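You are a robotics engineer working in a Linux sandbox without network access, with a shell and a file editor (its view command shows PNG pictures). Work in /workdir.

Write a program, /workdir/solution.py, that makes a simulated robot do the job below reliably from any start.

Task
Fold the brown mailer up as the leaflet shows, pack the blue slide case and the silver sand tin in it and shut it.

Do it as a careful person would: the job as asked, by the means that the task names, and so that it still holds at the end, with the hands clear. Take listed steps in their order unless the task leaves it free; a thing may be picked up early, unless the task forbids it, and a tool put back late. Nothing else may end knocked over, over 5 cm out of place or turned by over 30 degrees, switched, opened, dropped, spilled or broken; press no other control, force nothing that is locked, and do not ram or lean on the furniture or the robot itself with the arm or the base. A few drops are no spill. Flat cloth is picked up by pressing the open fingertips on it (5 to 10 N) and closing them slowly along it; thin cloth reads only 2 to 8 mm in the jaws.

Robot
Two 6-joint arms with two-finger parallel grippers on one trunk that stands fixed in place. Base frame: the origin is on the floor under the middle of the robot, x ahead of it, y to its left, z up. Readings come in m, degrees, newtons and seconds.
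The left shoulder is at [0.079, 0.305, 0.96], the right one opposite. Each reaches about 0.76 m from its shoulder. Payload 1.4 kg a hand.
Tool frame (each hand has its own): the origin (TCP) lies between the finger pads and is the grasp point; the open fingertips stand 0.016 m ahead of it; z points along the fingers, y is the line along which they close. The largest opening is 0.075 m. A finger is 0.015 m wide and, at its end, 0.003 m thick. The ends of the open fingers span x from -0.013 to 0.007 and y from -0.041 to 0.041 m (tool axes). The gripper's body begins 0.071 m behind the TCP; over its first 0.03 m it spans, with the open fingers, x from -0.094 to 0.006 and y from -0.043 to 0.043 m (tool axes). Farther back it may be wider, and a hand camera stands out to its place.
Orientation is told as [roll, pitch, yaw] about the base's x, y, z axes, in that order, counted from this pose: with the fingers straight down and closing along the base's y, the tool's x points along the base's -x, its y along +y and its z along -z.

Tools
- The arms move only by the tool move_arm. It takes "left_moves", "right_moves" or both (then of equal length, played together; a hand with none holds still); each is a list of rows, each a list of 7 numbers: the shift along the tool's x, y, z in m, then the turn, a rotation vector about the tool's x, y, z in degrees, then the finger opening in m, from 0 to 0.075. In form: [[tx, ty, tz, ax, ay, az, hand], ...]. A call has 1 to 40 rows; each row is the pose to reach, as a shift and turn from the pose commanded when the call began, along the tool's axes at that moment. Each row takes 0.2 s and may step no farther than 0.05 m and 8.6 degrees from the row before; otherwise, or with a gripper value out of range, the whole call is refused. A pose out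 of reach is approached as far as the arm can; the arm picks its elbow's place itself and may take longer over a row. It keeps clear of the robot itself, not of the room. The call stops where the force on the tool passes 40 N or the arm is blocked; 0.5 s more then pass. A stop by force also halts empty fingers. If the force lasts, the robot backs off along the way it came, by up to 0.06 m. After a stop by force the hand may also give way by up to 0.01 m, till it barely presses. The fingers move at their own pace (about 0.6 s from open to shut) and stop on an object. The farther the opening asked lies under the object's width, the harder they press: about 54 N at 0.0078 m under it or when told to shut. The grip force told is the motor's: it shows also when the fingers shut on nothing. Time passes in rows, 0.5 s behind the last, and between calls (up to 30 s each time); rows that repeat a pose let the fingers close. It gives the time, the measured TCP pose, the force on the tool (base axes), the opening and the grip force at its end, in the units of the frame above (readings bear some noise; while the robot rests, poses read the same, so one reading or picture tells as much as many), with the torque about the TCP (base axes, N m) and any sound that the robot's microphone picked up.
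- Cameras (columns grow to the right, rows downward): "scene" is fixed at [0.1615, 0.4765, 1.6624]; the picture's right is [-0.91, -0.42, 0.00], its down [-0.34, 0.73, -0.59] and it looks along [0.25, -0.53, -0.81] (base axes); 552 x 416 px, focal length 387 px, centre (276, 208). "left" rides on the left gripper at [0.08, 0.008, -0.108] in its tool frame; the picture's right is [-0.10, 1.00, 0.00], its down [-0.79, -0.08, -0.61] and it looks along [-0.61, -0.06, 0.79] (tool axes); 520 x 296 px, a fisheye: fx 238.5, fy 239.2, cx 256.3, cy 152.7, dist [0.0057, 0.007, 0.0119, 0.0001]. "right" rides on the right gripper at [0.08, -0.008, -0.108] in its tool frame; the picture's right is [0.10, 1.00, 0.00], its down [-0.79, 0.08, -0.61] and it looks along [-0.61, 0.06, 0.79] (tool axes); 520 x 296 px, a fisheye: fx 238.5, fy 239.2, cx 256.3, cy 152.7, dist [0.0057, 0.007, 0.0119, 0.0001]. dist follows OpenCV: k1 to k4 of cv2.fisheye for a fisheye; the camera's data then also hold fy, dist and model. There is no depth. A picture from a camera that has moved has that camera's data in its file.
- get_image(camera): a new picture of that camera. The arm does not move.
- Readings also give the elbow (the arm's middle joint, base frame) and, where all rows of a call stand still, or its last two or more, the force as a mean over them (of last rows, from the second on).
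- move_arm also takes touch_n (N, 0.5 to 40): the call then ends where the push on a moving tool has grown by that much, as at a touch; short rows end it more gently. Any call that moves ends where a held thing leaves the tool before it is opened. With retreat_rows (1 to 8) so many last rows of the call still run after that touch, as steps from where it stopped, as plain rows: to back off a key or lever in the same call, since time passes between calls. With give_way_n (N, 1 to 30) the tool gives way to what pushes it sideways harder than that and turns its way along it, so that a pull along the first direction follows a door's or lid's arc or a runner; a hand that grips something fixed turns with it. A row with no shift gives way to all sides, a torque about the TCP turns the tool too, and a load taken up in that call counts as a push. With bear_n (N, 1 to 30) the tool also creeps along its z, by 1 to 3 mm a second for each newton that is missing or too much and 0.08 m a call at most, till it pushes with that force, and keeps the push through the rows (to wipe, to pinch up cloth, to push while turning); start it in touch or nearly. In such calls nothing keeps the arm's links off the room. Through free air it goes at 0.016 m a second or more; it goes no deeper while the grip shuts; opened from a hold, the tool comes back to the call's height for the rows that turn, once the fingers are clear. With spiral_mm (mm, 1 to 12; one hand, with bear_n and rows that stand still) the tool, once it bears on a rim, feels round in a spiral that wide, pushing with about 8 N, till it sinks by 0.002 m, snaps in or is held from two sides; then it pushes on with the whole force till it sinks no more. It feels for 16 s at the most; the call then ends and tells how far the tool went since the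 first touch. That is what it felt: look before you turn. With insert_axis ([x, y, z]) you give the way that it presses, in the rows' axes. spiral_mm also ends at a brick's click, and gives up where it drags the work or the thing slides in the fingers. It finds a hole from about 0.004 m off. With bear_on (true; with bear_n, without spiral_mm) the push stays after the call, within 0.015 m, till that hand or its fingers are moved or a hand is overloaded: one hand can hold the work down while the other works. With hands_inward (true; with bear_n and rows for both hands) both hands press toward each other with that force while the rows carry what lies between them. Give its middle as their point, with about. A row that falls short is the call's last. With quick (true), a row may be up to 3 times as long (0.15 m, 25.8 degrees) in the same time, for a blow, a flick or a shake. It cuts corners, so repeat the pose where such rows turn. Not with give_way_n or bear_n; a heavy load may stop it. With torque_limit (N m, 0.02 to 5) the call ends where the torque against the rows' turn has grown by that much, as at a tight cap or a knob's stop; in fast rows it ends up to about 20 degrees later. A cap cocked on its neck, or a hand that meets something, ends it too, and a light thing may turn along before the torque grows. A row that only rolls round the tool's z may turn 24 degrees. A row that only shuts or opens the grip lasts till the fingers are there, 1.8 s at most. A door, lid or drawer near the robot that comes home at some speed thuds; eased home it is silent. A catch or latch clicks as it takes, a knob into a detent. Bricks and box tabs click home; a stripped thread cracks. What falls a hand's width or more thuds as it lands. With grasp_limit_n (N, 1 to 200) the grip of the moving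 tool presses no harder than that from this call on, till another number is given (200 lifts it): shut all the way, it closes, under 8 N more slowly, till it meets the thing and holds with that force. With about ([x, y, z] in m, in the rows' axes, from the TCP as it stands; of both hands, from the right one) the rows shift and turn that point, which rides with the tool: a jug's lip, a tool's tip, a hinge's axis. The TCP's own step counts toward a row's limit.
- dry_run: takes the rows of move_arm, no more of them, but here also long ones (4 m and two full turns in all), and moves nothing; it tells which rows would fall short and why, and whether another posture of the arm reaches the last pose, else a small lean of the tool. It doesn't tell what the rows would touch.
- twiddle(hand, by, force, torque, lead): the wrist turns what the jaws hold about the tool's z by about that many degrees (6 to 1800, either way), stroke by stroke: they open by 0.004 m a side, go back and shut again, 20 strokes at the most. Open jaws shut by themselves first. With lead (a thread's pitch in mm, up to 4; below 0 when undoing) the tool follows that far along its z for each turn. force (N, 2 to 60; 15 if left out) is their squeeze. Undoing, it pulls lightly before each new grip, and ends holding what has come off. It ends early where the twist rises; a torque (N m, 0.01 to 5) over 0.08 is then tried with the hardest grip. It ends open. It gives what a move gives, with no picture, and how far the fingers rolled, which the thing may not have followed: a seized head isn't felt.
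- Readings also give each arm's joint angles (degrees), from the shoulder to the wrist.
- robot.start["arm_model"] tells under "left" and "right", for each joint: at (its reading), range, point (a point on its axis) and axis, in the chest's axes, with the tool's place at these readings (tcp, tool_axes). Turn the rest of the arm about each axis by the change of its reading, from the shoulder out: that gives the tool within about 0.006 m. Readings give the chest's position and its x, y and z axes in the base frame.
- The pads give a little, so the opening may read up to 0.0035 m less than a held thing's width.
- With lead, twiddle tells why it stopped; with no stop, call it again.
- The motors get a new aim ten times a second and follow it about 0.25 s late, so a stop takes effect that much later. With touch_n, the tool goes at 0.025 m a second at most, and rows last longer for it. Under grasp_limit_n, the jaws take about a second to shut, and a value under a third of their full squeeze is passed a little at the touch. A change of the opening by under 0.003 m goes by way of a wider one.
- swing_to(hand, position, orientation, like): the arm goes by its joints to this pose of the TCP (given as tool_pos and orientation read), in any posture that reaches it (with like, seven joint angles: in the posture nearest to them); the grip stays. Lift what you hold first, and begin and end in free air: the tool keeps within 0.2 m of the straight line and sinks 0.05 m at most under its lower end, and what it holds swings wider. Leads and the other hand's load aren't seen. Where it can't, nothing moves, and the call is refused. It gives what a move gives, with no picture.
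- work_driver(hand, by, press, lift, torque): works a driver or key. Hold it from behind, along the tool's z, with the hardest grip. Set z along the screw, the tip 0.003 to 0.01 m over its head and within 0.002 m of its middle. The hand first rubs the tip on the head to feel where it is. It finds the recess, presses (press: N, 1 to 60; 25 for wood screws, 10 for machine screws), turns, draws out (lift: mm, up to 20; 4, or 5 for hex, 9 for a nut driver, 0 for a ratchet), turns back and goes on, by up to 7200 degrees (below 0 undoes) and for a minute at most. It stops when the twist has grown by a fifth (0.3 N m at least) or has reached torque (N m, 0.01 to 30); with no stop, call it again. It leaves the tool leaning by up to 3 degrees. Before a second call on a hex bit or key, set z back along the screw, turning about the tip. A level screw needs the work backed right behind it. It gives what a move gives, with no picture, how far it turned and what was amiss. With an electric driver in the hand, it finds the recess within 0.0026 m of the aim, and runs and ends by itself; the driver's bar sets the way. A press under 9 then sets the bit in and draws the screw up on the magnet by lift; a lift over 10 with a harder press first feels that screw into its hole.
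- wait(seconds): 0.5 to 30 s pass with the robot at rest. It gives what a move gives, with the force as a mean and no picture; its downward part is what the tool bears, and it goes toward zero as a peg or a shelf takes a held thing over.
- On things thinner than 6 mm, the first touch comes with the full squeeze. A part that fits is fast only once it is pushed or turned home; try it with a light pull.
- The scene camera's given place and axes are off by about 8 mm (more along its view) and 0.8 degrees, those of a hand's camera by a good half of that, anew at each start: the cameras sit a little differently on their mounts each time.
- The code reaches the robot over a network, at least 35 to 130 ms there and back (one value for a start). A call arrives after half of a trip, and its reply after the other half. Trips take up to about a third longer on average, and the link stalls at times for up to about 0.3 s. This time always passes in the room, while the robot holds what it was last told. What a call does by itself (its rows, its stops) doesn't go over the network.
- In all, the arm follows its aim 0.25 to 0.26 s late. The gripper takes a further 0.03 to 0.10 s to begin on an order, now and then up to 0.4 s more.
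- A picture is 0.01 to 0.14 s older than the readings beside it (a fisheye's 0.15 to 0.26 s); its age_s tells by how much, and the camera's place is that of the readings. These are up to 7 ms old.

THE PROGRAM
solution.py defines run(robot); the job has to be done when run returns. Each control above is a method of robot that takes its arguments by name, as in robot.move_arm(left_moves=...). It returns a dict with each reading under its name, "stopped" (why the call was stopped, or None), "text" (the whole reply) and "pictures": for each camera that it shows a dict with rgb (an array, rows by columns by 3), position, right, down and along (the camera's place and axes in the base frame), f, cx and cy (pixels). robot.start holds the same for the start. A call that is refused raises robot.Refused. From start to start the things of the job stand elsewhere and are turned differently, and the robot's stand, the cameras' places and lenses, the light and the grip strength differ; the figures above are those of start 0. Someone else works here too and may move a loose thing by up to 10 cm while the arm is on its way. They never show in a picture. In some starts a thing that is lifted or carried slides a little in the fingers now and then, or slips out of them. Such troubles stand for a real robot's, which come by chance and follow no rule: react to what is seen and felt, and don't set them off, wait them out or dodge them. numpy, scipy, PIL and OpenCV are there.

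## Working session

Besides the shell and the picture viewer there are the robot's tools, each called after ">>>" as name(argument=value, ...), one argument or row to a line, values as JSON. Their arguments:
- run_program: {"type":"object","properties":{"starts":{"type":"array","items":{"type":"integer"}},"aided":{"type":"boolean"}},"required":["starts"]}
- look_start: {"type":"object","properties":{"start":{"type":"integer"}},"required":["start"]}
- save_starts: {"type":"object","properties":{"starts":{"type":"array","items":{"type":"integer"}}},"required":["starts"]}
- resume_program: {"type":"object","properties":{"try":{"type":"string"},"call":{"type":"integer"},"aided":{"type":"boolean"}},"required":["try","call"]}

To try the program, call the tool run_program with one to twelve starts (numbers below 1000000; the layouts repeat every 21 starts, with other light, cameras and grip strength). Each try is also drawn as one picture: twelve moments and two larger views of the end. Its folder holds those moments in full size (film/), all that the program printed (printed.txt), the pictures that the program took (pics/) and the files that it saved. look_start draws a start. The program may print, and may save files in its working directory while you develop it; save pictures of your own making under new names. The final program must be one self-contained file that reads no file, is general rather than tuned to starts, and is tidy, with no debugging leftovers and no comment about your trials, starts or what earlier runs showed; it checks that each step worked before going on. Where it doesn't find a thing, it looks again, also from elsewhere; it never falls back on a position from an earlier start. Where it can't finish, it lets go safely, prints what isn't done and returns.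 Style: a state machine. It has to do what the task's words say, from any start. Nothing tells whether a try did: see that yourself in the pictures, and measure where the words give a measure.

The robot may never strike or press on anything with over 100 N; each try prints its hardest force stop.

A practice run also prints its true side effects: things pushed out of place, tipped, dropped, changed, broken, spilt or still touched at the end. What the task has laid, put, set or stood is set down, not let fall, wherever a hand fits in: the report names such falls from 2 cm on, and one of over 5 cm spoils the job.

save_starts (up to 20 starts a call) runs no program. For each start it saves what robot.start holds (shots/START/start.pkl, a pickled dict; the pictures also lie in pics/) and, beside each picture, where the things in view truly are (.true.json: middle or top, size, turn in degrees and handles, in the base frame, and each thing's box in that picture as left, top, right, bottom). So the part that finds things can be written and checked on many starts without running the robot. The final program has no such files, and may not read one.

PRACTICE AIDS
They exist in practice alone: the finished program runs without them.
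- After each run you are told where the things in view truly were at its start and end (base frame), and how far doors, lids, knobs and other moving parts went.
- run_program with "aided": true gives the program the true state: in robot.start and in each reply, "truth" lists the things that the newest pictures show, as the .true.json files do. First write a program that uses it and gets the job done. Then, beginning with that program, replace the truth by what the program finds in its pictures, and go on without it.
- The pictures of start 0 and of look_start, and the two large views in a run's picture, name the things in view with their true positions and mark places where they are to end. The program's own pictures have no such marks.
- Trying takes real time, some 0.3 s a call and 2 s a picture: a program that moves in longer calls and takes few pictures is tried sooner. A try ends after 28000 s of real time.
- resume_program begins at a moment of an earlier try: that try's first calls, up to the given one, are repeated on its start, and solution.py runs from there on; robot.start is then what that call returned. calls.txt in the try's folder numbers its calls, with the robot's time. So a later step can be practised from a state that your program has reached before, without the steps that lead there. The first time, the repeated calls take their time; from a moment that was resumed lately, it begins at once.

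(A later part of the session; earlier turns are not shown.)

```bash
cd /workdir; cat src/c_vis.py
```

```text
# ---------------------------------------------------------------- pictures
class View:
    """A picture with its camera. `brown` is about 0 on the table and 0.14 on card; `dark` marks the robot's hands."""

    def __init__(self, picture, tone=None, mailer=None):
        self.rgb = np.asarray(picture['rgb'])[..., :3]
        u, _, vt = np.linalg.svd(np.array([picture['right'], picture['down'], picture['along']], float).T)
        self.R = u @ vt
        self.p = np.array(picture['position'], float) * 1000
        self.f = np.array([picture['f'], picture.get('fy', picture['f'])], float)
        self.c = np.array([picture['cx'], picture['cy']], float)
        self.k = np.array(picture['dist'], float) if picture.get('model') == 'fisheye' else None
        self.pivot, self.hand, self.joints = self.p, None, None
        rgb = cv2.GaussianBlur(self.rgb.astype(np.float32), (0, 0), 0.7)
        total = rgb.sum(2)
        self.light = np.log(total + 30)
        self.brown = (rgb[..., 0] - rgb[..., 2]) / (total + 30)
        dim = total < 0.5 * np.percentile(total, 75)
        self.tone = self.table_tone(dim, mailer) if tone is None else tone
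        self.brown -= self.tone
        dark = dim & (np.abs(self.brown) < 0.07)
        self.dark = cv2.morphologyEx(dark.astype(np.uint8), cv2.MORPH_OPEN, np.ones((4, 4), np.uint8))

    def table_tone(self, dim, mailer):
        P = np.mgrid[360:640:8, -560:560:8, TABLE:TABLE + 1].reshape(3, -1).T
        if mailer is not None:
            P = P[first_hit(*mailer.panels(), self.p, P - self.p)[1] < 0]
        uv = self.project(P)
        column, row = uv[self.inside(uv)].astype(int).T
        values = self.brown[row, column][~dim[row, column]]
        if len(values) < 100:
            raise Trouble('a camera does not see the table')
        return float(np.median(values[np.abs(values - np.percentile(values, 20)) < 0.04]))

    def lens(self, X):
        if self.k is None:
            return self.c + self.f * X[..., :2] / np.maximum(X[..., 2:], 1.0)
        r = np.hypot(X[..., 0], X[..., 1]) + 1e-9
        t = np.arctan2(r, X[..., 2])
        return self.c + self.f * X[..., :2] * (t * np.polyval([*self.k[::-1], 1], t * t) / r)[..., None]

    def project(self, P):
        return self.lens((P - self.p) @ self.R)

    def rays(self, uv):
        xy = (np.asarray(uv, float) - self.c) / self.f
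        r = np.hypot(xy[..., 0], xy[..., 1]) + 1e-9
        t = np.arctan(r) if self.k is None else r
        for _ in range(0 if self.k is None else 6):
            t = r / np.polyval([*self.k[::-1], 1], t * t)
        return np.concatenate([xy * (np.sin(t) / r)[..., None], np.cos(t)[..., None]], -1) @ self.R.T

    def on_plane(self, uv, z):
        d = self.rays(uv)
        return self.p + d * ((z - self.p[2]) / np.minimum(d[..., 2], -1e-3))[..., None]

    def inside(self, uv, margin=0):
        h, w = self.brown.shape
        return (uv[..., 0] >= margin) & (uv[..., 1] >= margin) & (uv[..., 0] <= w - 1 - margin) & (uv[..., 1] <= h - 1 - margin)

    def sample(self, image, uv, border=0.0):
        flat = uv.reshape(-1, 2)
        return ndimage.map_coordinates(image, [flat[:, 1], flat[:, 0]], order=1, cval=border, output=np.float32).reshape(uv.shape[:-1])

    def moved(self, error):
        """The same picture with its camera shifted by error[:3] (mm) and turned by error[3:] (degrees) about the pivot."""
        other = copy.copy(self)
        turn = turn_by(error[3:])
        other.R = turn @ self.R
        other.pivot = self.pivot + error[:3]
        other.p = other.pivot + turn @ (self.p - self.pivot)
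        return other


def panel_stencils():
    """Each panel as a raster of half millimetres, for ray tests."""
    stencils = {}
    for name, (_, _, _, outline) in PANELS.items():
        corner = outline.min(0) - 1
        size = np.ceil((outline.max(0) + 1 - corner) * 2).astype(int) + 1
        raster = np.zeros(size[::-1], np.uint8)
        cv2.fillPoly(raster, [np.round((outline - corner) * 2).astype(np.int32)], 1)
        for slot in SLOTS if name == 'base' else ():
            cv2.fillPoly(raster, [np.round((slot - corner) * 2).astype(np.int32)], 0)
        stencils[name] = (corner, raster > 0)
    return stencils


SLOTS = [np.array(flip([(79.2, 17), (84.2, 17), (84.2, 40), (79.2, 40)], sx, sy)) for sx in (1, -1) for sy in (1, -1)]
STENCILS = panel_stencils()
NAMES = list(PANELS)


def covers(name, xy):
    corner, raster = STENCILS[name]
    ij = np.clip(np.round((xy - corner) * 2), 0, np.array(raster.shape[::-1]) - 1).astype(int)
    return raster[ij[..., 1], ij[..., 0]]


def edge_points(spacing=6.0):
    """Points along every panel's outline: panel, place, outward direction, and the panel across the crease or -1."""
    rows = []
    for i, (name, (parent, _, _, outline)) in enumerate(PANELS.items()):
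        joined = [j for j, n in enumerate(NAMES) if n == parent or PANELS[n][0] == name]
        for loop in [outline] + (SLOTS if name == 'base' else []):
            for a, b in zip(loop, np.roll(loop, -1, 0)):
                length = np.linalg.norm(b - a)
                count = int(length / spacing + 0.3)
                for k in range(count):
                    p = a + (b - a) * (k + 0.5) / count
                    out = np.array([b[1] - a[1], a[0] - b[0]]) / length
                    out *= -1 if covers(name, p + 1.2 * out) else 1
                    across = [j for j in joined if covers(NAMES[j], p + 0.8 * out)]
                    if not across or across[0] < i:
                        rows.append([i, *p, CARD / 2, *out, 0, across[0] if across else -1])
    rows = np.array(rows)
    return rows[:, 0].astype(int), rows[:, 1:4], rows[:, 4:7], rows[:, 7].astype(int)


EDGE_PANEL, EDGE_AT, EDGE_OUT, EDGE_ACROSS = edge_points()


def lineage(name):
    return [] if name == 'base' else [name] + lineage(PANELS[name][0])


CARRIES = np.array([[crease in lineage(name) for name in NAMES] for crease in CREASES])


class Mailer:
    """Where the mailer lies (mm, degrees; base frame) and how far each crease is bent."""

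    def __init__(self, x, y, yaw, angles=None):
        self.x, self.y, self.yaw = x, y, yaw
        self.angles = {name: 0.0 for name in CREASES} | (angles or {})

    @property
    def origin(self):
        return np.array([self.x, self.y, TABLE])

    @property
    def axes(self):
        return rotv(UP, self.yaw)

    def panels(self):
        poses = fold(self.angles)
        return (self.axes @ np.array([poses[n][0] for n in NAMES]),
                np.array([poses[n][1] for n in NAMES]) @ self.axes.T + self.origin)


def first_hit(Rs, ts, eye, directions):
    """Distance along each ray to the nearest panel, and that panel (-1 for none)."""
    depth, which = np.full(len(directions), np.inf), np.full(len(directions), -1)
    for i, name in enumerate(NAMES):
        start, d = (eye - ts[i]) @ Rs[i], directions @ Rs[i]
        t = (CARD / 2 - start[2]) / np.where(np.abs(d[:, 2]) < 1e-6, 1e-6, d[:, 2])
        hit = (t > 0) & (t < depth) & covers(name, start[:2] + t[:, None] * d[:, :2])
        depth[hit], which[hit] = t[hit], i
    return depth, which


def visible_edges(view, mailer):
    """The edge points that the view should show: index, place, pixel, normal in the picture, and whether they stand against the background."""
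    Rs, ts = mailer.panels()
    R = Rs[EDGE_PANEL]
    P = np.einsum('nij,nj->ni', R, EDGE_AT) + ts[EDGE_PANEL]
    out, face = np.einsum('nij,nj->ni', R, EDGE_OUT), R[:, :, 2]
    distance = np.linalg.norm(P - view.p, axis=1)
    sight = (P - view.p) / distance[:, None]
    along = np.cross(out, face)
    across = np.cross(along, sight)
    sine = np.linalg.norm(across, axis=1)
    across *= (np.where((across * out).sum(1) < 0, -1, 1) / np.maximum(sine, 1e-6))[:, None]
    crease = EDGE_ACROSS >= 0
    rim = P + across * (CARD / 2 * np.where(crease, 1.0, np.abs((across * face).sum(1))))[:, None]
    keep = np.flatnonzero(view.inside(view.project(P), 3) & (sine > 0.3) & (sight @ view.R[:, 2] > 0.3))
    if not len(keep):
        return keep, np.zeros((0, 3)), np.zeros((0, 2)), np.zeros((0, 2)), np.zeros(0, bool)
    P, rim, across, along, distance, sight, crease = (a[keep] for a in (P, rim, across, along, distance, sight, crease))
    gap = np.maximum(3.5, 3.0 * distance / view.f[0])[:, None]
    beyond = P + across * gap - view.p
    free = first_hit(Rs, ts, view.p, sight)[0] > distance - 4
    behind, panel = first_hit(Rs, ts, view.p, beyond / np.linalg.norm(beyond, axis=1)[:, None])
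    outline = panel < 0
    bent = np.abs((Rs[panel][:, :, 2] * face[keep]).sum(1)) < 0.85
    good = free & (outline | ((behind > distance - 8) & (bent | (behind > distance + 8))))
    P = np.where(outline[:, None], rim, P)
    uv = view.project(P)
    tangent = view.project(P + along) - uv
    normal = tangent[:, ::-1] * [1, -1] / np.linalg.norm(tangent, axis=1)[:, None]
    normal *= np.sign(((view.project(P + across) - uv) * normal).sum(1))[:, None]
    return keep[good], P[good], uv[good], normal[good], outline[good]


def find_edges(view, uv, normal, outline, reach):
    """For each point: how far along its normal (pixels) the picture shows the edge, and how plainly (0 to 1)."""
    steps = np.arange(-reach - 2, reach + 3)
    tangent = normal[:, ::-1] * [1, -1]
    at = uv[:, None, None] + steps[None, :, None, None] * normal[:, None, None] + np.array([-1.5, 0, 1.5])[None, None, :, None] * tangent[:, None, None]
    brown, light = view.sample(view.brown, at).mean(2), view.sample(view.light, at).mean(2)
    hidden = ndimage.maximum_filter1d(view.sample(view.dark, at[:, :, 1], 1.0), 7, axis=1)[:, 2:-2] > 0.3
    fall = (brown[:, 1:-3] - brown[:, 3:-1]) / 0.09
    step = np.abs(light[:, 1:-3] - light[:, 3:-1]) / 0.2
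    line = (np.minimum(light[:, :-4], light[:, 4:]) - light[:, 2:-2]) / 0.1
    inner = np.maximum(step, line) * (np.minimum(brown[:, :-4], brown[:, 4:]) > 0.09)
    response = np.where(outline[:, None], fall * (brown[:, :-4] > 0.09), inner) * ~hidden
    peak = np.zeros(response.shape, bool)
    peak[:, 1:-1] = (response[:, 1:-1] >= response[:, :-2]) & (response[:, 1:-1] > response[:, 2:])
    rating = np.tanh(1.5 * response) * peak * np.exp(-0.7 * (steps[2:-2] / reach) ** 2)
    best = np.clip(rating.argmax(1), 1, 2 * reach - 1)
    rows = np.arange(len(uv))
    a, b, c = (response[rows, best + k] for k in (-1, 0, 1))
    offset = best - reach + np.clip(0.5 * (a - c) / np.minimum(a - 2 * b + c, -1e-6), -0.5, 0.5)
    return offset, np.clip((b - 0.2) / 0.4, 0, 1) * peak[rows, best], hidden[:, reach]


def finger_outline():
    """Points on the open fingers' silhouettes as the hand's own camera sees them (tool frame): place, direction, outward."""
    up = np.arange(4.5, 46, 3.0)
    thick = np.interp(up, [4.5, 25.5, 28.5, 31.5, 43.5], [2.8, 6.5, 7.1, 8.2, 13.2])
    slant = np.interp(up, [4.5, 10.5, 16.5, 22.5, 43.5], [-7.4, -13.0, -17.7, -21.7, -34.9])
    lines = [(np.c_[x + 0 * up, s * (37.5 + y + 0 * up), 16 - up], [0, s * out, 0])
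             for s in (1, -1) for x, y, out in ((7.0, thick, 1.0), (slant, 0.0, -1.0))]
    return (np.vstack([p for p, _ in lines]), np.vstack([np.gradient(p, axis=0) for p, _ in lines]),
            np.vstack([np.tile(n, (len(up), 1)) for _, n in lines]))


def mount_error(view, tcp, axes):
    """How far a hand's camera sits off its given place (mm, tool axes), from its open fingers; None if they aren't plain."""
    places, directions, outward = finger_outline()
    grey = cv2.GaussianBlur(view.rgb.astype(np.float32).sum(2), (0, 0), 0.6)
    error = np.zeros(3)
    for reach in (18, 10, 5, 3):
        def pixel(step):
            return view.project(tcp + (places + step - error) @ axes.T)
        uv = pixel(0)
        tangent = pixel(0.1 * directions) - uv
        normal = tangent[:, ::-1] * [1, -1] / np.linalg.norm(tangent, axis=1)[:, None]
        normal *= np.sign(((pixel(outward) - uv) * normal).sum(1))[:, None]
        profile = view.sample(grey, uv[:, None] + np.arange(-reach - 1, reach + 2)[None, :, None] * normal[:, None])
        rise = (profile[:, 2:] - profile[:, :-2]) * (profile[:, :-2] < 330)
        best = np.clip(rise.argmax(1), 1, 2 * reach - 1)
        a, b, c = (rise[np.arange(len(uv)), best + k] for k in (-1, 0, 1))
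        offset = best - reach + np.clip(0.5 * (a - c) / np.minimum(a - 2 * b + c, -1e-6), -0.5, 0.5)
        J = np.stack([((pixel(-0.1 * e) - uv) * normal).sum(1) * 10 for e in np.eye(3)], 1)
        move = np.zeros(3)
        for spread in (reach, reach / 2, max(reach / 4, 0.7)):
            w = np.clip((b - 20) / 50, 0, 1) / (1 + ((offset - J @ move) / spread) ** 2) ** 2
            move = np.linalg.solve((J.T * w) @ J + np.eye(3) / 25, J.T @ (w * offset) - error / 25)
        error += move
    return error if (w > 0.3).mean() > 0.6 else None


MAP_STEP = 4.0
MAP = np.mgrid[-200:1000:MAP_STEP, -800:800:MAP_STEP, TABLE:TABLE + 1].transpose(1, 2, 3, 0)[:, :, 0]


def search_mailer(view, mailer, turns):
    """The place on the whole table where the mailer's silhouette, turned by one of `turns`, matches best, and the match (to 1)."""
    uv = view.project(MAP)
    seen = view.sample(1.0 - view.dark, uv) * ((MAP - view.p) @ view.R[:, 2] > 50)
    card = (np.clip((view.sample(view.brown, uv) - 0.085) / 0.025, -1, 1) * seen).astype(np.float32)
    half, best = 80, (-1.0, mailer)
    card = cv2.copyMakeBorder(card, *[half] * 4, cv2.BORDER_CONSTANT, value=0)
    for turn in turns:
        trial = Mailer(mailer.x, mailer.y, mailer.yaw + turn, mailer.angles)
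        shape = np.zeros((2 * half + 1, 2 * half + 1), np.uint8)
        for (_, _, _, outline), R, t in zip(PANELS.values(), *trial.panels()):
            sight = outline @ R[:, :2].T + t - view.p
            shadow = view.p + sight * (TABLE - view.p[2]) / np.minimum(sight[:, 2:], -20) - trial.origin
            cv2.fillPoly(shape, [np.round(shadow[:, 1::-1] / MAP_STEP + half).astype(np.int32)], 1)
        pattern = 2.0 * shape - cv2.dilate(shape, np.ones((13, 13), np.uint8))
        scores = cv2.matchTemplate(card, (pattern / np.abs(pattern).sum()).astype(np.float32), cv2.TM_CCORR)
        i, j = np.unravel_index(scores.argmax(), scores.shape)
        if scores[i, j] > best[0]:
            best = (float(scores[i, j]), Mailer(*MAP[i, j, :2], trial.yaw, mailer.angles))
    return best[1], best[0]
```

```bash
cd /workdir; cat src/d_belief.py src/e_rig.py
```

```text
# ---------------------------------------------------------------- what is known
PLACE = np.arange(3)
CREASE = {name: 3 + i for i, name in enumerate(CREASES)}
# An arm's error: joint offsets, shift and turn of its base, of its tool, and a rest that holds near one posture only.
ARM_SD = np.array([2.0] * 6 + [12.0] * 3 + [0.7] * 3 + [1.5] * 3 + [0.5] * 3 + [1.0] * 3 + [0.25] * 3)
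ARM = {hand: 3 + len(CREASES) + len(ARM_SD) * i + np.arange(len(ARM_SD)) for i, hand in enumerate(HANDS)}
SCENE = ARM['right'][-1] + 1 + np.arange(6)
REACHES = (20, 14, 10, 7, 5, 4, 3, 3)


def cross_matrix(v):
    return np.cross(np.eye(3), v)


class Belief:
    """A Kalman filter over the mailer's place and creases and the errors of both arms and of the scene camera."""

    def __init__(self):
        sd = np.r_[[100.0, 100.0, 60.0], [0.3] * len(CREASES), ARM_SD, ARM_SD, [8.0] * 3, [0.8] * 3]
        self.mean, self.cov = np.zeros(len(sd)), np.diag(sd ** 2)
        self.posture = {hand: np.zeros(6) for hand in HANDS}

    def mailer(self, x=None):
        x = self.mean if x is None else x
        return Mailer(*x[PLACE], {name: x[i] for name, i in CREASE.items()})

    def assume(self, index, value, sd):
        self.mean[index] = value
        self.cov[index, :] = self.cov[:, index] = 0
        self.cov[index, index] = np.square(sd)

    def loosen(self, index, sd):
        self.cov[index, index] += np.square(sd)

    def nearness(self, hand, q):
        return np.exp(-0.5 * np.sum(((q - self.posture[hand]) / 45) ** 2))

    def true_pose(self, hand, q, x=None):
        """Where the TCP truly is at these joint readings, and how that changes with the arm's errors."""
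        e = (self.mean if x is None else x)[ARM[hand]]
        near, shoulder = self.nearness(hand, q), MIRROR[hand] @ SHOULDER
        p, R, J = forward(hand, q + e[:6])
        one, nil = np.eye(3), np.zeros((3, 3))
        change = np.block([[np.radians(J[:3]), one, np.radians(cross_matrix(shoulder - p)), R, nil, near * one, nil],
                           [J[3:], nil, one, nil, R, nil, near * one]])
        p, R = shoulder + turn_by(e[9:12]) @ (p - shoulder) + e[6:9], turn_by(e[9:12]) @ R
        return p + R @ e[12:15] + near * e[18:21], turn_by(near * e[21:24]) @ R @ turn_by(e[15:18]), change

    def joints_for(self, hand, p, R):
        """The joint readings at which the TCP truly has this pose, and their margin."""
        offsets = self.mean[ARM[hand]][:6]
        goal_p, goal_R = p, R
        for _ in range(3):
            q, margin = inverse(hand, goal_p, goal_R)
            q = q - offsets
            got_p, got_R, _ = self.true_pose(hand, q)
            goal_p, goal_R = goal_p + p - got_p, R @ got_R.T @ goal_R
        return q, min(margin + 3, (q - RANGES[:, 0]).min(), (RANGES[:, 1] - q).min(), q[2] - ELBOW_KINK - 8)

    def corrected(self, view, x=None):
        """The view with its camera where it truly is, the errors that this depends on, and how."""
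        x = self.mean if x is None else x
        if view.hand is None:
            return view.moved(x[SCENE]), SCENE, np.eye(6)
        read_p, read_R, _ = forward(view.hand, view.joints)
        p, R, change = self.true_pose(view.hand, view.joints, x)
        return view.moved(np.r_[p - read_p, turn_of(R @ read_R.T)]), ARM[view.hand], change

    def arrive(self, view):
        """Let the posture-bound part of an arm's error fade as far as the arm has moved since its last picture."""
        if view.hand is not None:
            near, local = self.nearness(view.hand, view.joints), ARM[view.hand][18:]
            self.mean[local] *= near
            self.cov[local, :] *= near
            self.cov[:, local] *= near
            self.loosen(local, ARM_SD[18:] * np.sqrt(1.1 - near ** 2))
            self.posture[view.hand] = view.joints

    def slopes(self, view, x, P, panel, normal):
        """How far the pictures of points on panels move along the given normals for each unit of the state."""
        view, errors, change = self.corrected(view, x)
        mailer, uv = self.mailer(x), view.project(P)
        Rs, ts = mailer.panels()
        pull = np.stack([((view.project(P + 0.1 * e) - uv) * normal).sum(1) * 10 for e in np.eye(3)], 1)
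        J = np.zeros((len(P), len(x)))
        J[:, PLACE] = np.c_[pull[:, :2], np.radians(np.cross(P - mailer.origin, pull)[:, 2])]
        for carried, (name, i) in zip(CARRIES, CREASE.items()):
            (_, at, out, _), n = PANELS[name], NAMES.index(name)
            J[:, i] = np.radians(np.cross(P - (Rs[n] @ at + ts[n]), pull) @ (Rs[n] @ np.cross(out, UP))) * carried[panel]
        J[:, errors] = -np.c_[pull, np.radians(np.cross(P - view.pivot, pull))] @ change
        return J

    def fit(self, view, x, reaches=REACHES):
        """From state x on, fit the mailer's edges to the picture: (score, share of the edges found, state, information)."""
        prior = np.linalg.inv(self.cov)
        for reach in reaches:
            seen = self.corrected(view, x)[0]
            index, P, uv, normal, outline = visible_edges(seen, self.mailer(x))
            if len(index) < 8:
                return -np.inf, 0.0, x, prior
            offset, plain, hidden = find_edges(seen, uv, normal, outline, reach)
            J = self.slopes(view, x, P, EDGE_PANEL[index], normal)
            worth = np.where(outline, 1.0, 0.1 if reach > 10 else 0.4)
            move = np.zeros(len(x))
            for spread in np.geomspace(reach, max(1.0, reach / 5), 5):
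                w = plain * worth / (1 + ((offset - J @ move) / spread) ** 2) ** 2 / (4 * spread ** 2)
                information = (J.T * w) @ J + prior
                move = np.linalg.solve(information, J.T @ (w * offset) - prior @ (x - self.mean))
            x = x + move
        found, expected = (plain * worth * (np.abs(offset - J @ move) < 1.5)).sum(), (worth * ~hidden).sum()
        surprise = (x - self.mean) @ prior @ (x - self.mean)
        return found - 0.4 * (expected - found) - 0.5 * surprise, found / max(expected, 20), x, information

    def drawn_to(self, view, mailer):
        """The likeliest state in which the view shows the mailer at the given place."""
        corners = np.array(flip([(80, 50), (80, -50)]) + flip([(80, 50), (80, -50)], -1)) @ np.eye(2, 3)
        x, prior = self.mean.copy(), np.linalg.inv(self.cov)
        wanted = self.corrected(view)[0].project(corners @ mailer.axes.T + mailer.origin)
        normals = np.tile(np.eye(2), (4, 1))
        for _ in range(4):
            P = corners @ self.mailer(x).axes.T + self.mailer(x).origin
            miss = (wanted - self.corrected(view, x)[0].project(P)).ravel()
            J = self.slopes(view, x, np.repeat(P, 2, 0), np.zeros(8, int), normals)
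            x += np.linalg.solve(J.T @ J / 4 + prior, J.T @ miss / 4 - prior @ (x - self.mean))
        return x

    def observe(self, view, start=None):
        """Learn from a picture, trying other angles for the creases that are little known. Returns the share of edges found."""
        self.arrive(view)
        best = self.fit(view, self.mean if start is None else start)
        for i in CREASE.values():
            sd = np.sqrt(self.cov[i, i])
            if sd > 4:
                for step in (-2, -1, 1, 2):
                    x = best[2].copy()
                    x[i] = self.mean[i] + step * sd
                    best = max(best, self.fit(view, x, REACHES[2:]), key=lambda fit: fit[0])
        _, share, x, information = best
        if share > 0.45:
            self.mean, self.cov = x, np.linalg.inv(information)
        return share


# ---------------------------------------------------------------- moving and looking
def hull(opening):
    """Boxes (lower and upper corner, tool axes) that enclose a hand."""
    boxes = [[(-94, -43, -101), (6, 43, -71)], [(-80, -36, -200), (-8, 36, -101)], [(0, -22, -130), (96, 22, -96)]]
    for back, thick, low, high in ((-13, 4, 6, 16), (-23, 7, -10, 6), (-35, 13, -27, -10), (-55, 18, -50, -27), (-77, 23, -71, -50)):
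        boxes += [[(back, opening / 2, low), (7, opening / 2 + thick, high)], [(back, -opening / 2 - thick, low), (7, -opening / 2, high)]]
    return np.array(boxes, float)


def hull_points(opening, count=2):
    grid = np.mgrid[0:1:count * 1j, 0:1:count * 1j, 0:1:count * 1j].reshape(3, -1).T
    return np.vstack([low + grid * (high - low) for low, high in hull(opening)])


def panel_points(name):
    outline = PANELS[name][3]
    grid = np.mgrid[outline[:, 0].min():outline[:, 0].max():14, outline[:, 1].min():outline[:, 1].max():14].reshape(2, -1).T
    rim = [np.linspace(a, b, int(np.linalg.norm(b - a) / 14) + 1, endpoint=False) for a, b in zip(outline, np.roll(outline, -1, 0))]
    return np.vstack([grid[covers(name, grid)], *rim]) @ np.eye(2, 3) + UP * CARD / 2


PANEL_POINTS = [panel_points(name) for name in NAMES]
RAISES = np.array([[0, 0, 0, 0, 0, 0], [0, -8, 0, 8, 0, 0], [0, -18, 2, 14, 0, 0], [0, -25, 22, 0, 0, 0], [0, -35, 5, 10, 0, 0]], float)


class Rig:
    """The robot's arms and cameras, worked in the mailer's frame through what is known of their errors."""

    def __init__(self, robot):
        self.robot, self.reading, self.belief = robot, robot.start, Belief()
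        self.command = {hand: (*self.read_pose(hand), min(self.opening(hand), OPEN)) for hand in HANDS}
        self.tones, self.mounts, self.others = {}, {hand: [] for hand in HANDS}, {}
        self.mailer = self.belief.mailer()

    def read_pose(self, hand):
        turn = Rot.from_euler('xyz', self.reading[hand + '_orientation'], degrees=True).as_matrix()
        return np.array(self.reading[hand + '_tool_pos']) * 1000, turn @ np.diag([-1.0, 1.0, -1.0])

    def opening(self, hand):
        return self.reading[hand + '_grip_width'] * 1000

    def joints(self, hand):
        return inverse(hand, *self.read_pose(hand))[0]

    def pose(self, hand, at=TIP):
        """Where a point of the tool is, and the tool's axes, in the mailer's frame."""
        p, R, _ = self.belief.true_pose(hand, self.joints(hand))
        return (p + R @ at - self.mailer.origin) @ self.mailer.axes, self.mailer.axes.T @ R

    def force(self, hand, at=TIP):
        """The force that a point of the tool exerts (mailer's frame), from how far the soft joints lag."""
        q, trust = self.joints(hand), np.array([1, 1, 1, 8, 8, 8.0])
        torque = STIFFNESS * np.radians(inverse(hand, *self.command[hand][:2])[0] - q)
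        return np.linalg.lstsq(leverage(hand, q, at) * trust[:, None], torque * trust, rcond=None)[0] @ self.mailer.axes

    def posture(self, hand, place, R, at=TIP):
        axes = self.mailer.axes
        return self.belief.joints_for(hand, self.mailer.origin + axes @ (place - R @ at), axes @ R)

    def way(self, hand, place, R, force=(0, 0, 0), grip=None, at=TIP):
        """The command that puts a point of the tool at a place of the mailer's frame, exerting a force there."""
        q, margin = self.posture(hand, place, R, at)
        if margin < 0:
            raise Trouble(f'the {hand} arm does not reach {np.round(place)}')
        return *forward(hand, q + np.degrees(leverage(hand, q, at) @ self.mailer.axes @ force / STIFFNESS))[:2], grip

    def rows(self, hand, ways, step, turn):
        rows, (p0, R0, grip) = [], self.command[hand]
        for p, R, opening in ways:
            swing, grip = turn_of(R0.T @ R), grip if opening is None else opening
            count = int(max(np.linalg.norm(p - p0) / step, np.linalg.norm(swing) / turn)) + 1
            rows += [(p0 + (p - p0) * i / count, R0 @ turn_by(swing * i / count), grip) for i in range(1, count + 1)]
            p0, R0 = p, R
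        return rows

    def move(self, ways, step=45.0, turn=8.0, hold=0, **options):
        """Play each hand's list of commands; raises Trouble where the robot stops."""
        rows = {hand: self.rows(hand, ways[hand], step, turn) for hand in ways}
        count = max(map(len, rows.values())) + hold
        rows = {hand: mine + mine[-1:] * (count - len(mine)) for hand, mine in rows.items()}
        for first in range(0, count, 40):
            moves = {}
            for hand, mine in rows.items():
                p0, R0, _ = self.command[hand]
                moves[hand + '_moves'] = [np.r_[(p - p0) @ R0 / 1000, turn_of(R0.T @ R), grip / 1000].tolist()
                                          for p, R, grip in mine[first:first + 40]]
                self.command[hand] = mine[first:first + 40][-1]
            self.reading = self.robot.move_arm(**moves, **options)
            why = self.reading['stopped'] or next((key for key in self.reading if 'out of reach' in key), None)
            if why:
                for hand in rows:
                    self.command[hand] = (*self.read_pose(hand), self.command[hand][2])
                raise Trouble(f'the robot stopped: {why}')

    def go(self, hand, *ways, **options):
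        self.move({hand: ways}, **options)

    def grip(self, hand, opening, **options):
        self.go(hand, (*self.command[hand][:2], opening), **options)

    def wait(self, seconds):
        self.reading = self.robot.wait(seconds=seconds)

    def obstacles(self, hand):
        other = OTHER[hand]
        p, R, _ = self.belief.true_pose(other, self.joints(other))
        card = [points @ Rn.T + t for points, Rn, t in zip(PANEL_POINTS, *self.mailer.panels())]
        return np.vstack([*card, hull_points(self.opening(other), 3) @ R.T + p, *self.others.values()])

    def clearance(self, hand, q, opening, obstacles):
        p, R, _ = self.belief.true_pose(hand, q)
        boxes, corners, near = hull(opening), hull_points(opening) @ R.T + p, (obstacles - p) @ R
        near = near[np.abs(near - [0, 0, -90]).max(1) < 160][:, None]
        gaps = np.linalg.norm(np.maximum(np.maximum(boxes[:, 0] - near, near - boxes[:, 1]), 0), axis=2)
        trunk = np.maximum(corners[:, 0] - 120, corners[:, 2] - 895).min()
        return min(gaps.min(initial=60), corners[:, 2].min() - TABLE, trunk)

    def route(self, hand, goal, opening, room=25.0):
        """Postures from the present one to the goal: straight in the joints where that is clear, else over the top."""
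        start, obstacles = inverse(hand, *self.command[hand][:2])[0], self.obstacles(hand)
        ends = [self.clearance(hand, q, opening, obstacles) for q in (start, goal)]
        best = (-np.inf, None)
        for i, j in sorted(np.ndindex(len(RAISES), len(RAISES)), key=sum):
            stops = np.clip([start, start + RAISES[i], goal + RAISES[j], goal], *RANGES.T)
            path = np.vstack([np.linspace(a, b, int(np.abs(b - a).max() / 5) + 2)[1:] for a, b in zip(stops, stops[1:]) if (a != b).any()] or [goal])
            places = np.array([forward(hand, q)[0] for q in (start, *path)])
            gone = np.cumsum(np.linalg.norm(np.diff(places, axis=0), axis=1))
            needed = np.minimum(room, np.minimum(ends[0] + 0.15 * gone, ends[1] + 0.15 * (gone[-1] - gone)))
            spare = np.inf
            for q, need in zip(path, needed):
                spare = min(spare, self.clearance(hand, q, opening, obstacles) - need)
                if spare < best[0]:
                    break
            best = max(best, (spare, path), key=lambda option: option[0])
            if spare > -3:
                break
        if best[0] < 5 - room:
            raise Trouble(f'the {hand} hand finds no free way')
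        return best[1]

    def fly(self, hand, way):
        """Go through free air to a command."""
        grip = self.command[hand][2] if way[2] is None else way[2]
        path = self.route(hand, inverse(hand, *way[:2])[0], grip)
        self.go(hand, *[(*forward(hand, q)[:2], grip) for q in path], hold=1)

    def rest(self, hand):
        self.fly(hand, (np.array([300.0, 420.0 * SIDE[hand], 930.0]), aim(0, 0, 180), None))

    def picture(self, camera):
        view = View(self.robot.get_image(camera=camera)['pictures'][camera], self.tones.get(camera), self.mailer if camera in HANDS else None)
        self.tones[camera] = view.tone
        if camera in HANDS:
            view.pivot, axes = self.read_pose(camera)
            view.hand, view.joints = camera, self.joints(camera)
            if self.opening(camera) > OPEN - 1 and len(self.mounts[camera]) < 5:
                self.mounts[camera] += [e for e in [mount_error(view, view.pivot, axes)] if e is not None]
            view.p = view.p + axes @ np.median(self.mounts[camera] or [np.zeros(3)], axis=0)
        return view

    def look(self, camera, search=False):
        """Take a picture and learn from it; with `search`, or where the mailer isn't as expected, seek it all over the table."""
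        view = self.picture(camera)
        share = 0.0 if search else self.belief.observe(view)
        if share <= 0.45:
            trial = copy.deepcopy(self.belief)
            found, match = search_mailer(trial.corrected(view)[0], trial.mailer(), np.arange(-40, 41, 4))
            if np.linalg.norm(found.origin - trial.mailer().origin) > 45 or not search:
                trial.loosen(PLACE, [30, 30, 15])
            share = trial.observe(view, trial.drawn_to(view, found))
            if share > 0.6:
                self.belief = trial
        self.mailer = self.belief.mailer()
        return share

    def unsure(self, place=0.0, turn=0.0, **creases):
        """Note that the mailer may have slid and turned by so much, and give creases a new (angle, doubt)."""
        self.belief.loosen(PLACE, [place, place, turn])
        for name, (angle, doubt) in creases.items():
            self.belief.assume(CREASE[name], angle, doubt)
        self.mailer = self.belief.mailer()
```

```bash
cd /workdir; cat src/f_job.py src/g_walls.py; cat dev/harness.py dev/o.py; ls dev runs
```

```text
# ---------------------------------------------------------------- the job
SIGHT = np.array([-0.55, 0.0, 0.835])
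CAMERA = np.array([80.0, 0.0, -108.0])


class Job(Rig):
    def heading(self, azimuth, tilt, roll):
        """Tool axes in the mailer's frame for an azimuth of the robot's."""
        return aim(azimuth - self.mailer.yaw, tilt, roll)

    def survey(self):
        for hand in HANDS:
            self.grip(hand, OPEN)
        for hand in sorted(HANDS, key=lambda hand: -abs(self.read_pose(hand)[0][1])):
            self.rest(hand)
        view = self.picture('scene')
        found, match = search_mailer(view, Mailer(400, 0, 0), np.arange(0, 360, 4))
        self.belief.mean[PLACE] = found.x, found.y, found.yaw
        if self.belief.observe(view) < 0.5:
            raise Trouble('the mailer is not in sight')
        self.mailer = self.belief.mailer()
        for hand in HANDS:
            seen = 0
            for q in self.viewpoints(hand):
                self.fly(hand, (*forward(hand, q)[:2], None))
                seen += self.look(hand, search=seen < 2) > 0.6
            self.rest(hand)
            if seen < 3:
                raise Trouble(f'the {hand} camera does not find the mailer')

    def viewpoints(self, hand, count=5):
        """Postures as unlike as can be from which a hand's camera overlooks the mailer, the highest first."""
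        obstacles, options = self.obstacles(hand), []
        for azimuth, tilt, roll, distance in itertools.product((0, 30, 60, 90), (0, 20, 40, 60), range(0, 360, 45), (270, 330)):
            R = self.heading(-SIDE[hand] * azimuth, tilt, roll)
            eye = np.array([0, 30, 0]) - R @ SIGHT * distance
            q, margin = self.posture(hand, eye, R, CAMERA)
            if margin > 6 and eye[2] > 170 and (self.mailer.axes @ eye)[0] < 40 and self.clearance(hand, q, OPEN, obstacles) > 45:
                options.append((eye[2], q))
        chosen = [max(options, key=lambda option: option[0])[1]]
        while len(chosen) < count:
            chosen.append(max((q for _, q in options), key=lambda q: np.linalg.norm((q - chosen) * [2, 2, 2, 1, 1, 0.6], axis=1).min()))
        return chosen[:1] + sorted(chosen[1:], key=lambda q: q[5] * np.sign(chosen[0][5]), reverse=True)

    # ------------------------------------------------------------ small skills
    def spot(self, name, x, y, z=CARD / 2, **angles):
        """A point of a panel, and the panel's inward normal, with some creases at other angles than the present ones."""
        R, t = fold(self.mailer.angles | angles)[name]
        return R @ [x, y, z] + t, R[:, 2]

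    def flat_side(self, hand, place, azimuth, *tilts):
        """The roll with which the fingers' flat side faces an azimuth and the arm is farthest from its limits."""
        return max((90, -90), key=lambda roll: min(self.posture(hand, place, aim(azimuth, tilt, roll))[1] for tilt in tilts))

    def press(self, hand, place, R, force=16.0):
        """Hold the card down with the shut fingertips."""
        place = np.array(place, float)
        self.fly(hand, self.way(hand, place + 45 * UP, R, grip=0))
        self.look(hand)
        self.go(hand, self.way(hand, place + 8 * UP, R), step=20)
        self.go(hand, self.way(hand, place, R), self.way(hand, place, R, -force * UP), step=6)

    def lift(self, hand, height=50.0):
        place, R = self.pose(hand)
        self.go(hand, self.way(hand, place + 4 * UP, R), self.way(hand, place + height * UP, R), step=20)

    def touch_table(self, hand, place, R, at):
        """Lower a fingertip till the arm lags behind; returns the height at which it stands."""
        for z in np.arange(-2.0, -15, -3):
            self.go(hand, self.way(hand, place + z * UP, R, at=at), step=5)
            height = self.pose(hand, at)[0][2]
            if height - z > 1.8:
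                return height
        raise Trouble('the table is not where it was seen')

    def scoop(self, hand, name, edge, upto=48, push=8.0):
        """Give a flap that lies flat a first bend: a fingertip bears against its cut edge and lifts it by friction."""
        _, hinge, out, _ = PANELS[name]
        edge = np.array([*edge, 0.0])
        length, azimuth = (edge - hinge) @ out, np.degrees(np.arctan2(-out[1], -out[0]))
        roll = self.flat_side(hand, edge, azimuth, -4, -20)
        R = aim(azimuth, -4, roll)
        at = np.array([0.0, -2 * np.sign(out @ R[:, 1]), 16.0])
        self.fly(hand, self.way(hand, edge + 10 * out + 40 * UP, R, grip=0, at=at))
        self.look(hand)
        self.go(hand, self.way(hand, edge + 8 * out + 5 * UP, R, at=at), step=20)
        edge[2] = self.touch_table(hand, edge + 8 * out, R, at)
        self.go(hand, *[self.way(hand, edge + gap * out, R, -force * out - 1.5 * UP, at=at) for gap, force in ((8, 0), (0, 1), (0, push))], step=4)
        edge += out * ((self.pose(hand, at)[0] - edge) @ out)
        self.go(hand, self.way(hand, edge, R, -push * out - 1.5 * UP, at=at), step=4)
        edge += out * ((self.pose(hand, at)[0] - edge) @ out)
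        ways = []
        for angle in range(3, upto + 1, 3):
            turn = rotv(np.cross(out, UP), angle)
            R = aim(azimuth, -np.clip(angle - 3, 4, 20), roll)
            ways.append(self.way(hand, edge + length * (turn @ out - out), R, turn @ (min(1.2, angle / 12) * UP - push * out), at=at))
        self.go(hand, *ways, step=6)
        self.say('arc', hand, at=at)
        held = -self.force(hand, at) @ turn @ out > push / 2
        place = self.pose(hand, at)[0]
        self.go(hand, self.way(hand, place + 3 * turn @ out, R, at=at), self.way(hand, place + 25 * out + 10 * UP, R, at=at), step=10)
        self.unsure(2, 1, **{name: (0.5 * upto - 5, 8)})
        self.look(hand)
        return held

    def against(self, hand, name, x, y, angle, R):
        """The command that bears against the front or back wall's outer face and holds it at an angle."""
        place, normal = self.spot(name, x, y, -2.0, **{name: angle})
        return self.way(hand, place, R, normal * (50 + 0.9 * angle) / (abs(y) - 54) - UP * np.clip(angle - 110, 0, 20) / 20)

    # ------------------------------------------------------------ front and back wall
    def sideways(self):
        """The hands at the front wall and at the lid, and the mailer's x toward the robot, while the lid points to one side."""
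        return ('right', 'left', -1) if self.mailer.axes[1, 1] > 0 else ('left', 'right', 1)

    def scoop_tuck(self):
        first, second, near = self.sideways()
        self.press(first, (20 * near, 145, 4), aim(90, 50, -90 * near))
        assert self.scoop(second, 'tuck', (20 * near, 279.5))
        self.lift(first)

    def raise_front(self):
        first, second, near = self.sideways()
        x = 32 * near
        self.fly(first, self.way(first, (x, -150, 70), aim(90, 20, -90 * near)))
        self.press(second, (x, 25, 4), aim(-90, 50, 90 * near))
        assert self.scoop(first, 'front', (x, -117.3))
        R = aim(90, 52, -90 * near)
        self.fly(first, self.way(first, (x, -135, 20), R))
        self.go(first, self.way(first, (x, -126, 4), R), self.way(first, (x, -108, 4), R), step=10)
        self.go(first, *[self.against(first, 'front', x, -102, a, aim(90, np.interp(a, [30, 90], [52, 58]), -90 * near)) for a in range(10, 131, 10)], step=12)
        place, normal = self.spot('front', x, -102, -2.0, front=140)
        self.go(first, self.way(first, place, aim(90, 58, -90 * near), 3.5 * normal - 4 * UP), step=4)
        self.say('bend', first)
        self.unsure(2, 1, front=(138, 4))
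        self.lift(second)
        self.say('left', first)
        self.look(second)

    def raise_back(self):
        first, second, near = self.sideways()
        x = 15 * near

        def axes(tilt):
            return aim(-90 - near * np.interp(tilt, [52, 70], [0, 10]), tilt, 90 * near)

        self.fly(second, self.way(second, (x, 300, 25), axes(52)))
        self.look(second)
        for part in (((290, 4, 52, 0), (224, 4, 52, 0)), ((222, 14, 60, 15), (218, 27, 66, 45)), ((188, 27, 66, 45),), ((175, 16, 66, 10), (150, 13, 66, 0)), ((98, 14, 66, 0),)):
            self.go(second, *[self.way(second, (x, y, z), axes(tilt), grip=grip) for y, z, tilt, grip in part], step=10)
            self.say('lift', second, first)
        for part in (((30, 48, 68), (40, 48, 70), (50, 48, 70), (65, 48, 70)), ((80, 48, 66), (95, 48, 60), (110, 48, 60)), ((120, 48, 60), (130, 48, 60), (141, 48, 60))):
            self.go(second, *[self.against(second, 'back', x, 54 + r, a, axes(tilt)) for a, r, tilt in part], step=15)
            self.say('bend', second, first)
        self.wait(25)
        self.say('held', second, first)
        RA, R = self.pose(first)[1], axes(60)
        self.move({first: [self.against(first, 'front', 32 * near, -102, a, RA) for a in (130, 120, 105)] + [self.way(first, (32 * near, -100, 50), RA)],
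                   second: [self.against(second, 'back', x, 102, a, R) for a in (130, 120, 105)] + [self.way(second, (x, 100, 50), R)]}, step=8)
        self.unsure(4, 2, front=(82, 4), back=(79, 5), lid=(3, 8), tuck=(17, 6))
        self.move({first: [self.way(first, (32 * near, -170, 80), RA)], second: [self.way(second, (x, 190, 80), R)]}, hold=1)
        self.look(first)
        self.look(second)


# ======================= dev harness
import pickle, base64, zlib, traceback
np.set_printoptions(precision=1, suppress=True, linewidth=170)
TN = {'front wall': 'front', 'back wall': 'back', 'lid': 'lid', 'tuck flap': 'tuck'}
for _k, _s in (('left', '-'), ('right', '+')):
    TN.update({_k + ' lid wing': 'wing' + _s, _k + ' front ear': 'front_ear' + _s, _k + ' back ear': 'back_ear' + _s, _k + ' outer wall': 'outer' + _s, _k + ' wall top': 'top' + _s, _k + ' inner wall': 'inner' + _s})
class Spy:
    def __init__(s, robot, n=0):
        s._r, s.n, s.start, s.Refused, s.ang, s.fresh, s.box, s.T = robot, n, robot.start, robot.Refused, {}, {}, None, {}
        s.note(robot.start)
    def note(s, r):
        T = {t['name']: t for t in r.get('truth', [])}
        if not T: return
        s.T.update(T)
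        s.fresh = {v: T['brown mailer ' + k]['now'] for k, v in TN.items() if 'brown mailer ' + k in T}; s.ang.update(s.fresh)
        if 'brown mailer' in T: m = T['brown mailer']; s.box = np.array([m['centre'][0] * 1000, m['centre'][1] * 1000, m['yaw'], m['tilt'], m['centre'][2] * 1000 - 741])
    def __getattr__(s, name):
        def call(**kw):
            r = getattr(s._r, name)(**kw); s.n += 1; s.note(r)
            snd = [v for k, v in r.items() if 'sound' in k or 'heard' in k]
            if snd: print('   SOUND', s.n, snd)
            return r
        return call
def short(n): return n.replace('front_ear', 'fe').replace('back_ear', 'be').replace('outer', 'o').replace('inner', 'i').replace('wing', 'w')
class Dev(Job):
    gauge = np.zeros(3); quiet = False
    def boxerr(s):
        b = s.robot.box
        if b is None: return ''
        d = s.belief.mean[:3] - b[:3] - s.gauge; d[2] = wrap(d[2]); d[:2] = d[:2] @ s.mailer.axes[:2, :2]
        return 'box err %.0f %.0f %.1f' % tuple(d) + (' TILT %d z%.0f' % (b[3], b[4]) if b[3] else '')
    def say(s, tag, *hs, at=TIP):
        if s.quiet: return
        print('%d %s' % (s.robot.n, tag), *['%s%s F%s w%.1f' % (h[0].upper(), s.pose(h, at)[0], s.force(h, at), s.opening(h)) for h in hs], '|', s.boxerr(), ' '.join('%s=%.0f' % (short(k), v) for k, v in s.robot.fresh.items() if abs(v) > 1.5))
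    def picture(s, camera):
        v = Job.picture(s, camera); s.shots.append(dict(n=s.robot.n, cam=camera, prior=copy.deepcopy(s.belief.__dict__), ang=dict(s.robot.ang), fresh=dict(s.robot.fresh), box=s.robot.box, view={k: getattr(v, k) for k in ('p', 'pivot', 'hand', 'joints', 'tone')})); return v
    def look(s, camera, *a, **k):
        q = Job.look(s, camera, *a, **k); s.shots[-1]['post'] = copy.deepcopy(s.belief.__dict__)
        if not s.quiet: print('%d look %s %.2f' % (s.robot.n, camera, q), s.boxerr(), ' '.join('%s=%.0f(%+.0f~%.0f)' % (short(k), v, s.mailer.angles[k] - v, s.belief.cov[CREASE[k], CREASE[k]] ** 0.5) for k, v in s.robot.fresh.items() if abs(v) > 1.5 or abs(s.mailer.angles[k]) > 2))
        return q
    def save(s, name):
        d = {k: v for k, v in s.__dict__.items() if k not in ('robot', 'shots', 'belief', 'mailer', 'reading')}
        d['reading'] = {k: v for k, v in s.reading.items() if k not in ('pictures', 'truth')}
        pickle.dump((d, s.belief.__dict__, s.robot.n, s.robot.ang), open('ck_%s.pkl' % name, 'wb')); print('CHECKPOINT', name, 'call', s.robot.n, 't=%.0f' % s.reading['time'])
def dev_run(robot, steps):
    spy = Spy(robot); j = Dev(spy); j.shots = []
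    if CHECKPOINT:
        d, b, spy.n, ang = pickle.loads(zlib.decompress(base64.b64decode(CHECKPOINT))); j.__dict__.update(d); j.belief.__dict__.update(b); j.mailer = j.belief.mailer(); spy.ang = ang | spy.ang
    try:
        for st in steps:
            name = st if isinstance(st, str) else st.__name__
            j.quiet = name.startswith('-'); name = name.lstrip('-')
            if isinstance(st, str):
                f, *args = name.split(':'); getattr(j, f)(*[eval(a) for a in args]); name = name.replace(':', '').replace("'", '')
            else: st(j)
            if name == 'survey' and spy.box is not None:
                j.gauge = j.belief.mean[:3] - spy.box[:3]; j.gauge[2] = wrap(j.gauge[2]); print('gauge', j.gauge, 'box', j.belief.mean[:3])
            j.save(name)
    except Exception:
        print('call', spy.n, traceback.format_exc()[-700:])
    pickle.dump(j.shots, open('shots.pkl', 'wb'))
import glob, json, pickle, time, os, sys
open('/tmp/all.py','w').write(''.join(open(_f).read() for _f in sorted(glob.glob('/workdir/src/[a-y]_*.py')))); exec(compile(open('/tmp/all.py').read(),'/tmp/all.py','exec'))
from PIL import Image
np.set_printoptions(precision=1,suppress=True,linewidth=170)
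def loadpic(f):
    f=f.replace('.png',''); c=json.load(open(f+'.json')); c['rgb']=np.array(Image.open(f+'.png').convert('RGB')); return c
def draw(view,mailer,sc=1.3):
    im=cv2.resize(view.rgb,None,fx=sc,fy=sc,interpolation=cv2.INTER_CUBIC)
    idx,P,uv,n,o=visible_edges(view,mailer)
    if len(idx):
        off,pl,hid=find_edges(view,uv,n,o,3)
        for p,oo,f,l,h in zip(uv,o,off,pl,hid):
            col=(120,120,255) if h else ((0,255,0) if oo else (0,255,255)) if (l>0.3 and abs(f)<1.5) else (255,0,0)
            cv2.circle(im,tuple(np.round((p+0.5)*sc-0.5).astype(int)),1,col,-1)
    return im
def sheet(ims,cols,out='/workdir/pics/a.png'):
    h=max(i.shape[0] for i in ims); w=max(i.shape[1] for i in ims); rows=(len(ims)+cols-1)//cols
    W=np.zeros((rows*h,cols*w,3),np.uint8)
    for k,i in enumerate(ims): W[k//cols*h:k//cols*h+i.shape[0],k%cols*w:k%cols*w+i.shape[1]]=i
    Image.fromarray(W).save(out)
def things(k,cam='scene'):
    return {t['name']:t for t in json.load(open(f'/workdir/shots/{k}/pics/000_{cam}.true.json'))['things']}
class FakeRobot:
    """plays moves perfectly; no pictures"""
    def __init__(s,k=6): s.start=pickle.load(open(f'/workdir/shots/{k}/start.pkl','rb'))
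def offline(x,y,yaw,**ang):
    j=Job(FakeRobot()); j.belief.mean[PLACE]=x,y,yaw
    for k,v in ang.items(): j.belief.mean[CREASE[k]]=v
    j.mailer=j.belief.mailer(); return j
dev:
aid.py
avg.npy
cam.py
clear.py
e1.py
e2.py
e3.py
e4.py
e5.py
e6.py
e7.py
e8.py
err.pkl
harness.py
job0.py
kin.py
lib0.py
model.py
o.py
off.py
sheet.py
t_err.py
t_finger.py
vis.py
voff.py
x1.py

runs:
002_start1
003_start14
004_start14
005_start13
006_start14
007_start14
008_start14
009_start14
010_start14
011_start14
012_start14
013_start14
014_start6
015_start27
015_start48
015_start6
016_start6
017_start6
018_start14
018_start6
019_start3
019_start6
020_start6
021_start6
022_start6
023_start6
024_start6
025_start6
026_start6
027_start6
```

```bash
cd /workdir; ls runs/027_start6 runs/027_start6/film pics | head -80; cat runs/027_start6/printed.txt
```

```text
pics:
a.png
leaf1.png
sheet0.png
sheet1.png

runs/027_start6:
calls.txt
film
film.png
pics
printed.txt
shots.pkl
solution.py

runs/027_start6/film:
00_95s.png
01_95s.png
02_103s.png
03_103s.png
04_103s.png
05_109s.png
06_109s.png
07_115s.png
08_115s.png
09_115s.png
10_120s.png
11_120s.png
47 look right 0.87 box err 1 3 0.2 
51 look left 0.79 box err 2 2 0.3 
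56 arc L[ 26.2 -65.1  38.9] F[-0.1  1.5 -1.5] w0.0 | box err 2 2 0.3 front=16
58 look left 0.86 box err 2 0 0.2 front=16(+2~2)
call 58 Traceback (most recent call last):
  File "solution.py", line 989, in dev_run
    f, *args = name.split(':'); getattr(j, f)(*[eval(a) for a in args]); name = name.replace(':', '').replace("'", '')
                                ~~~~~~~~~~~~~^^^^^^^^^^^^^^^^^^^^^^^^^^
  File "solution.py", line 897, in raise_front
    assert self.scoop(first, 'front', (x, -117.3))
           ~~~~~~~~~~^^^^^^^^^^^^^^^^^^^^^^^^^^^^^
AssertionError
```

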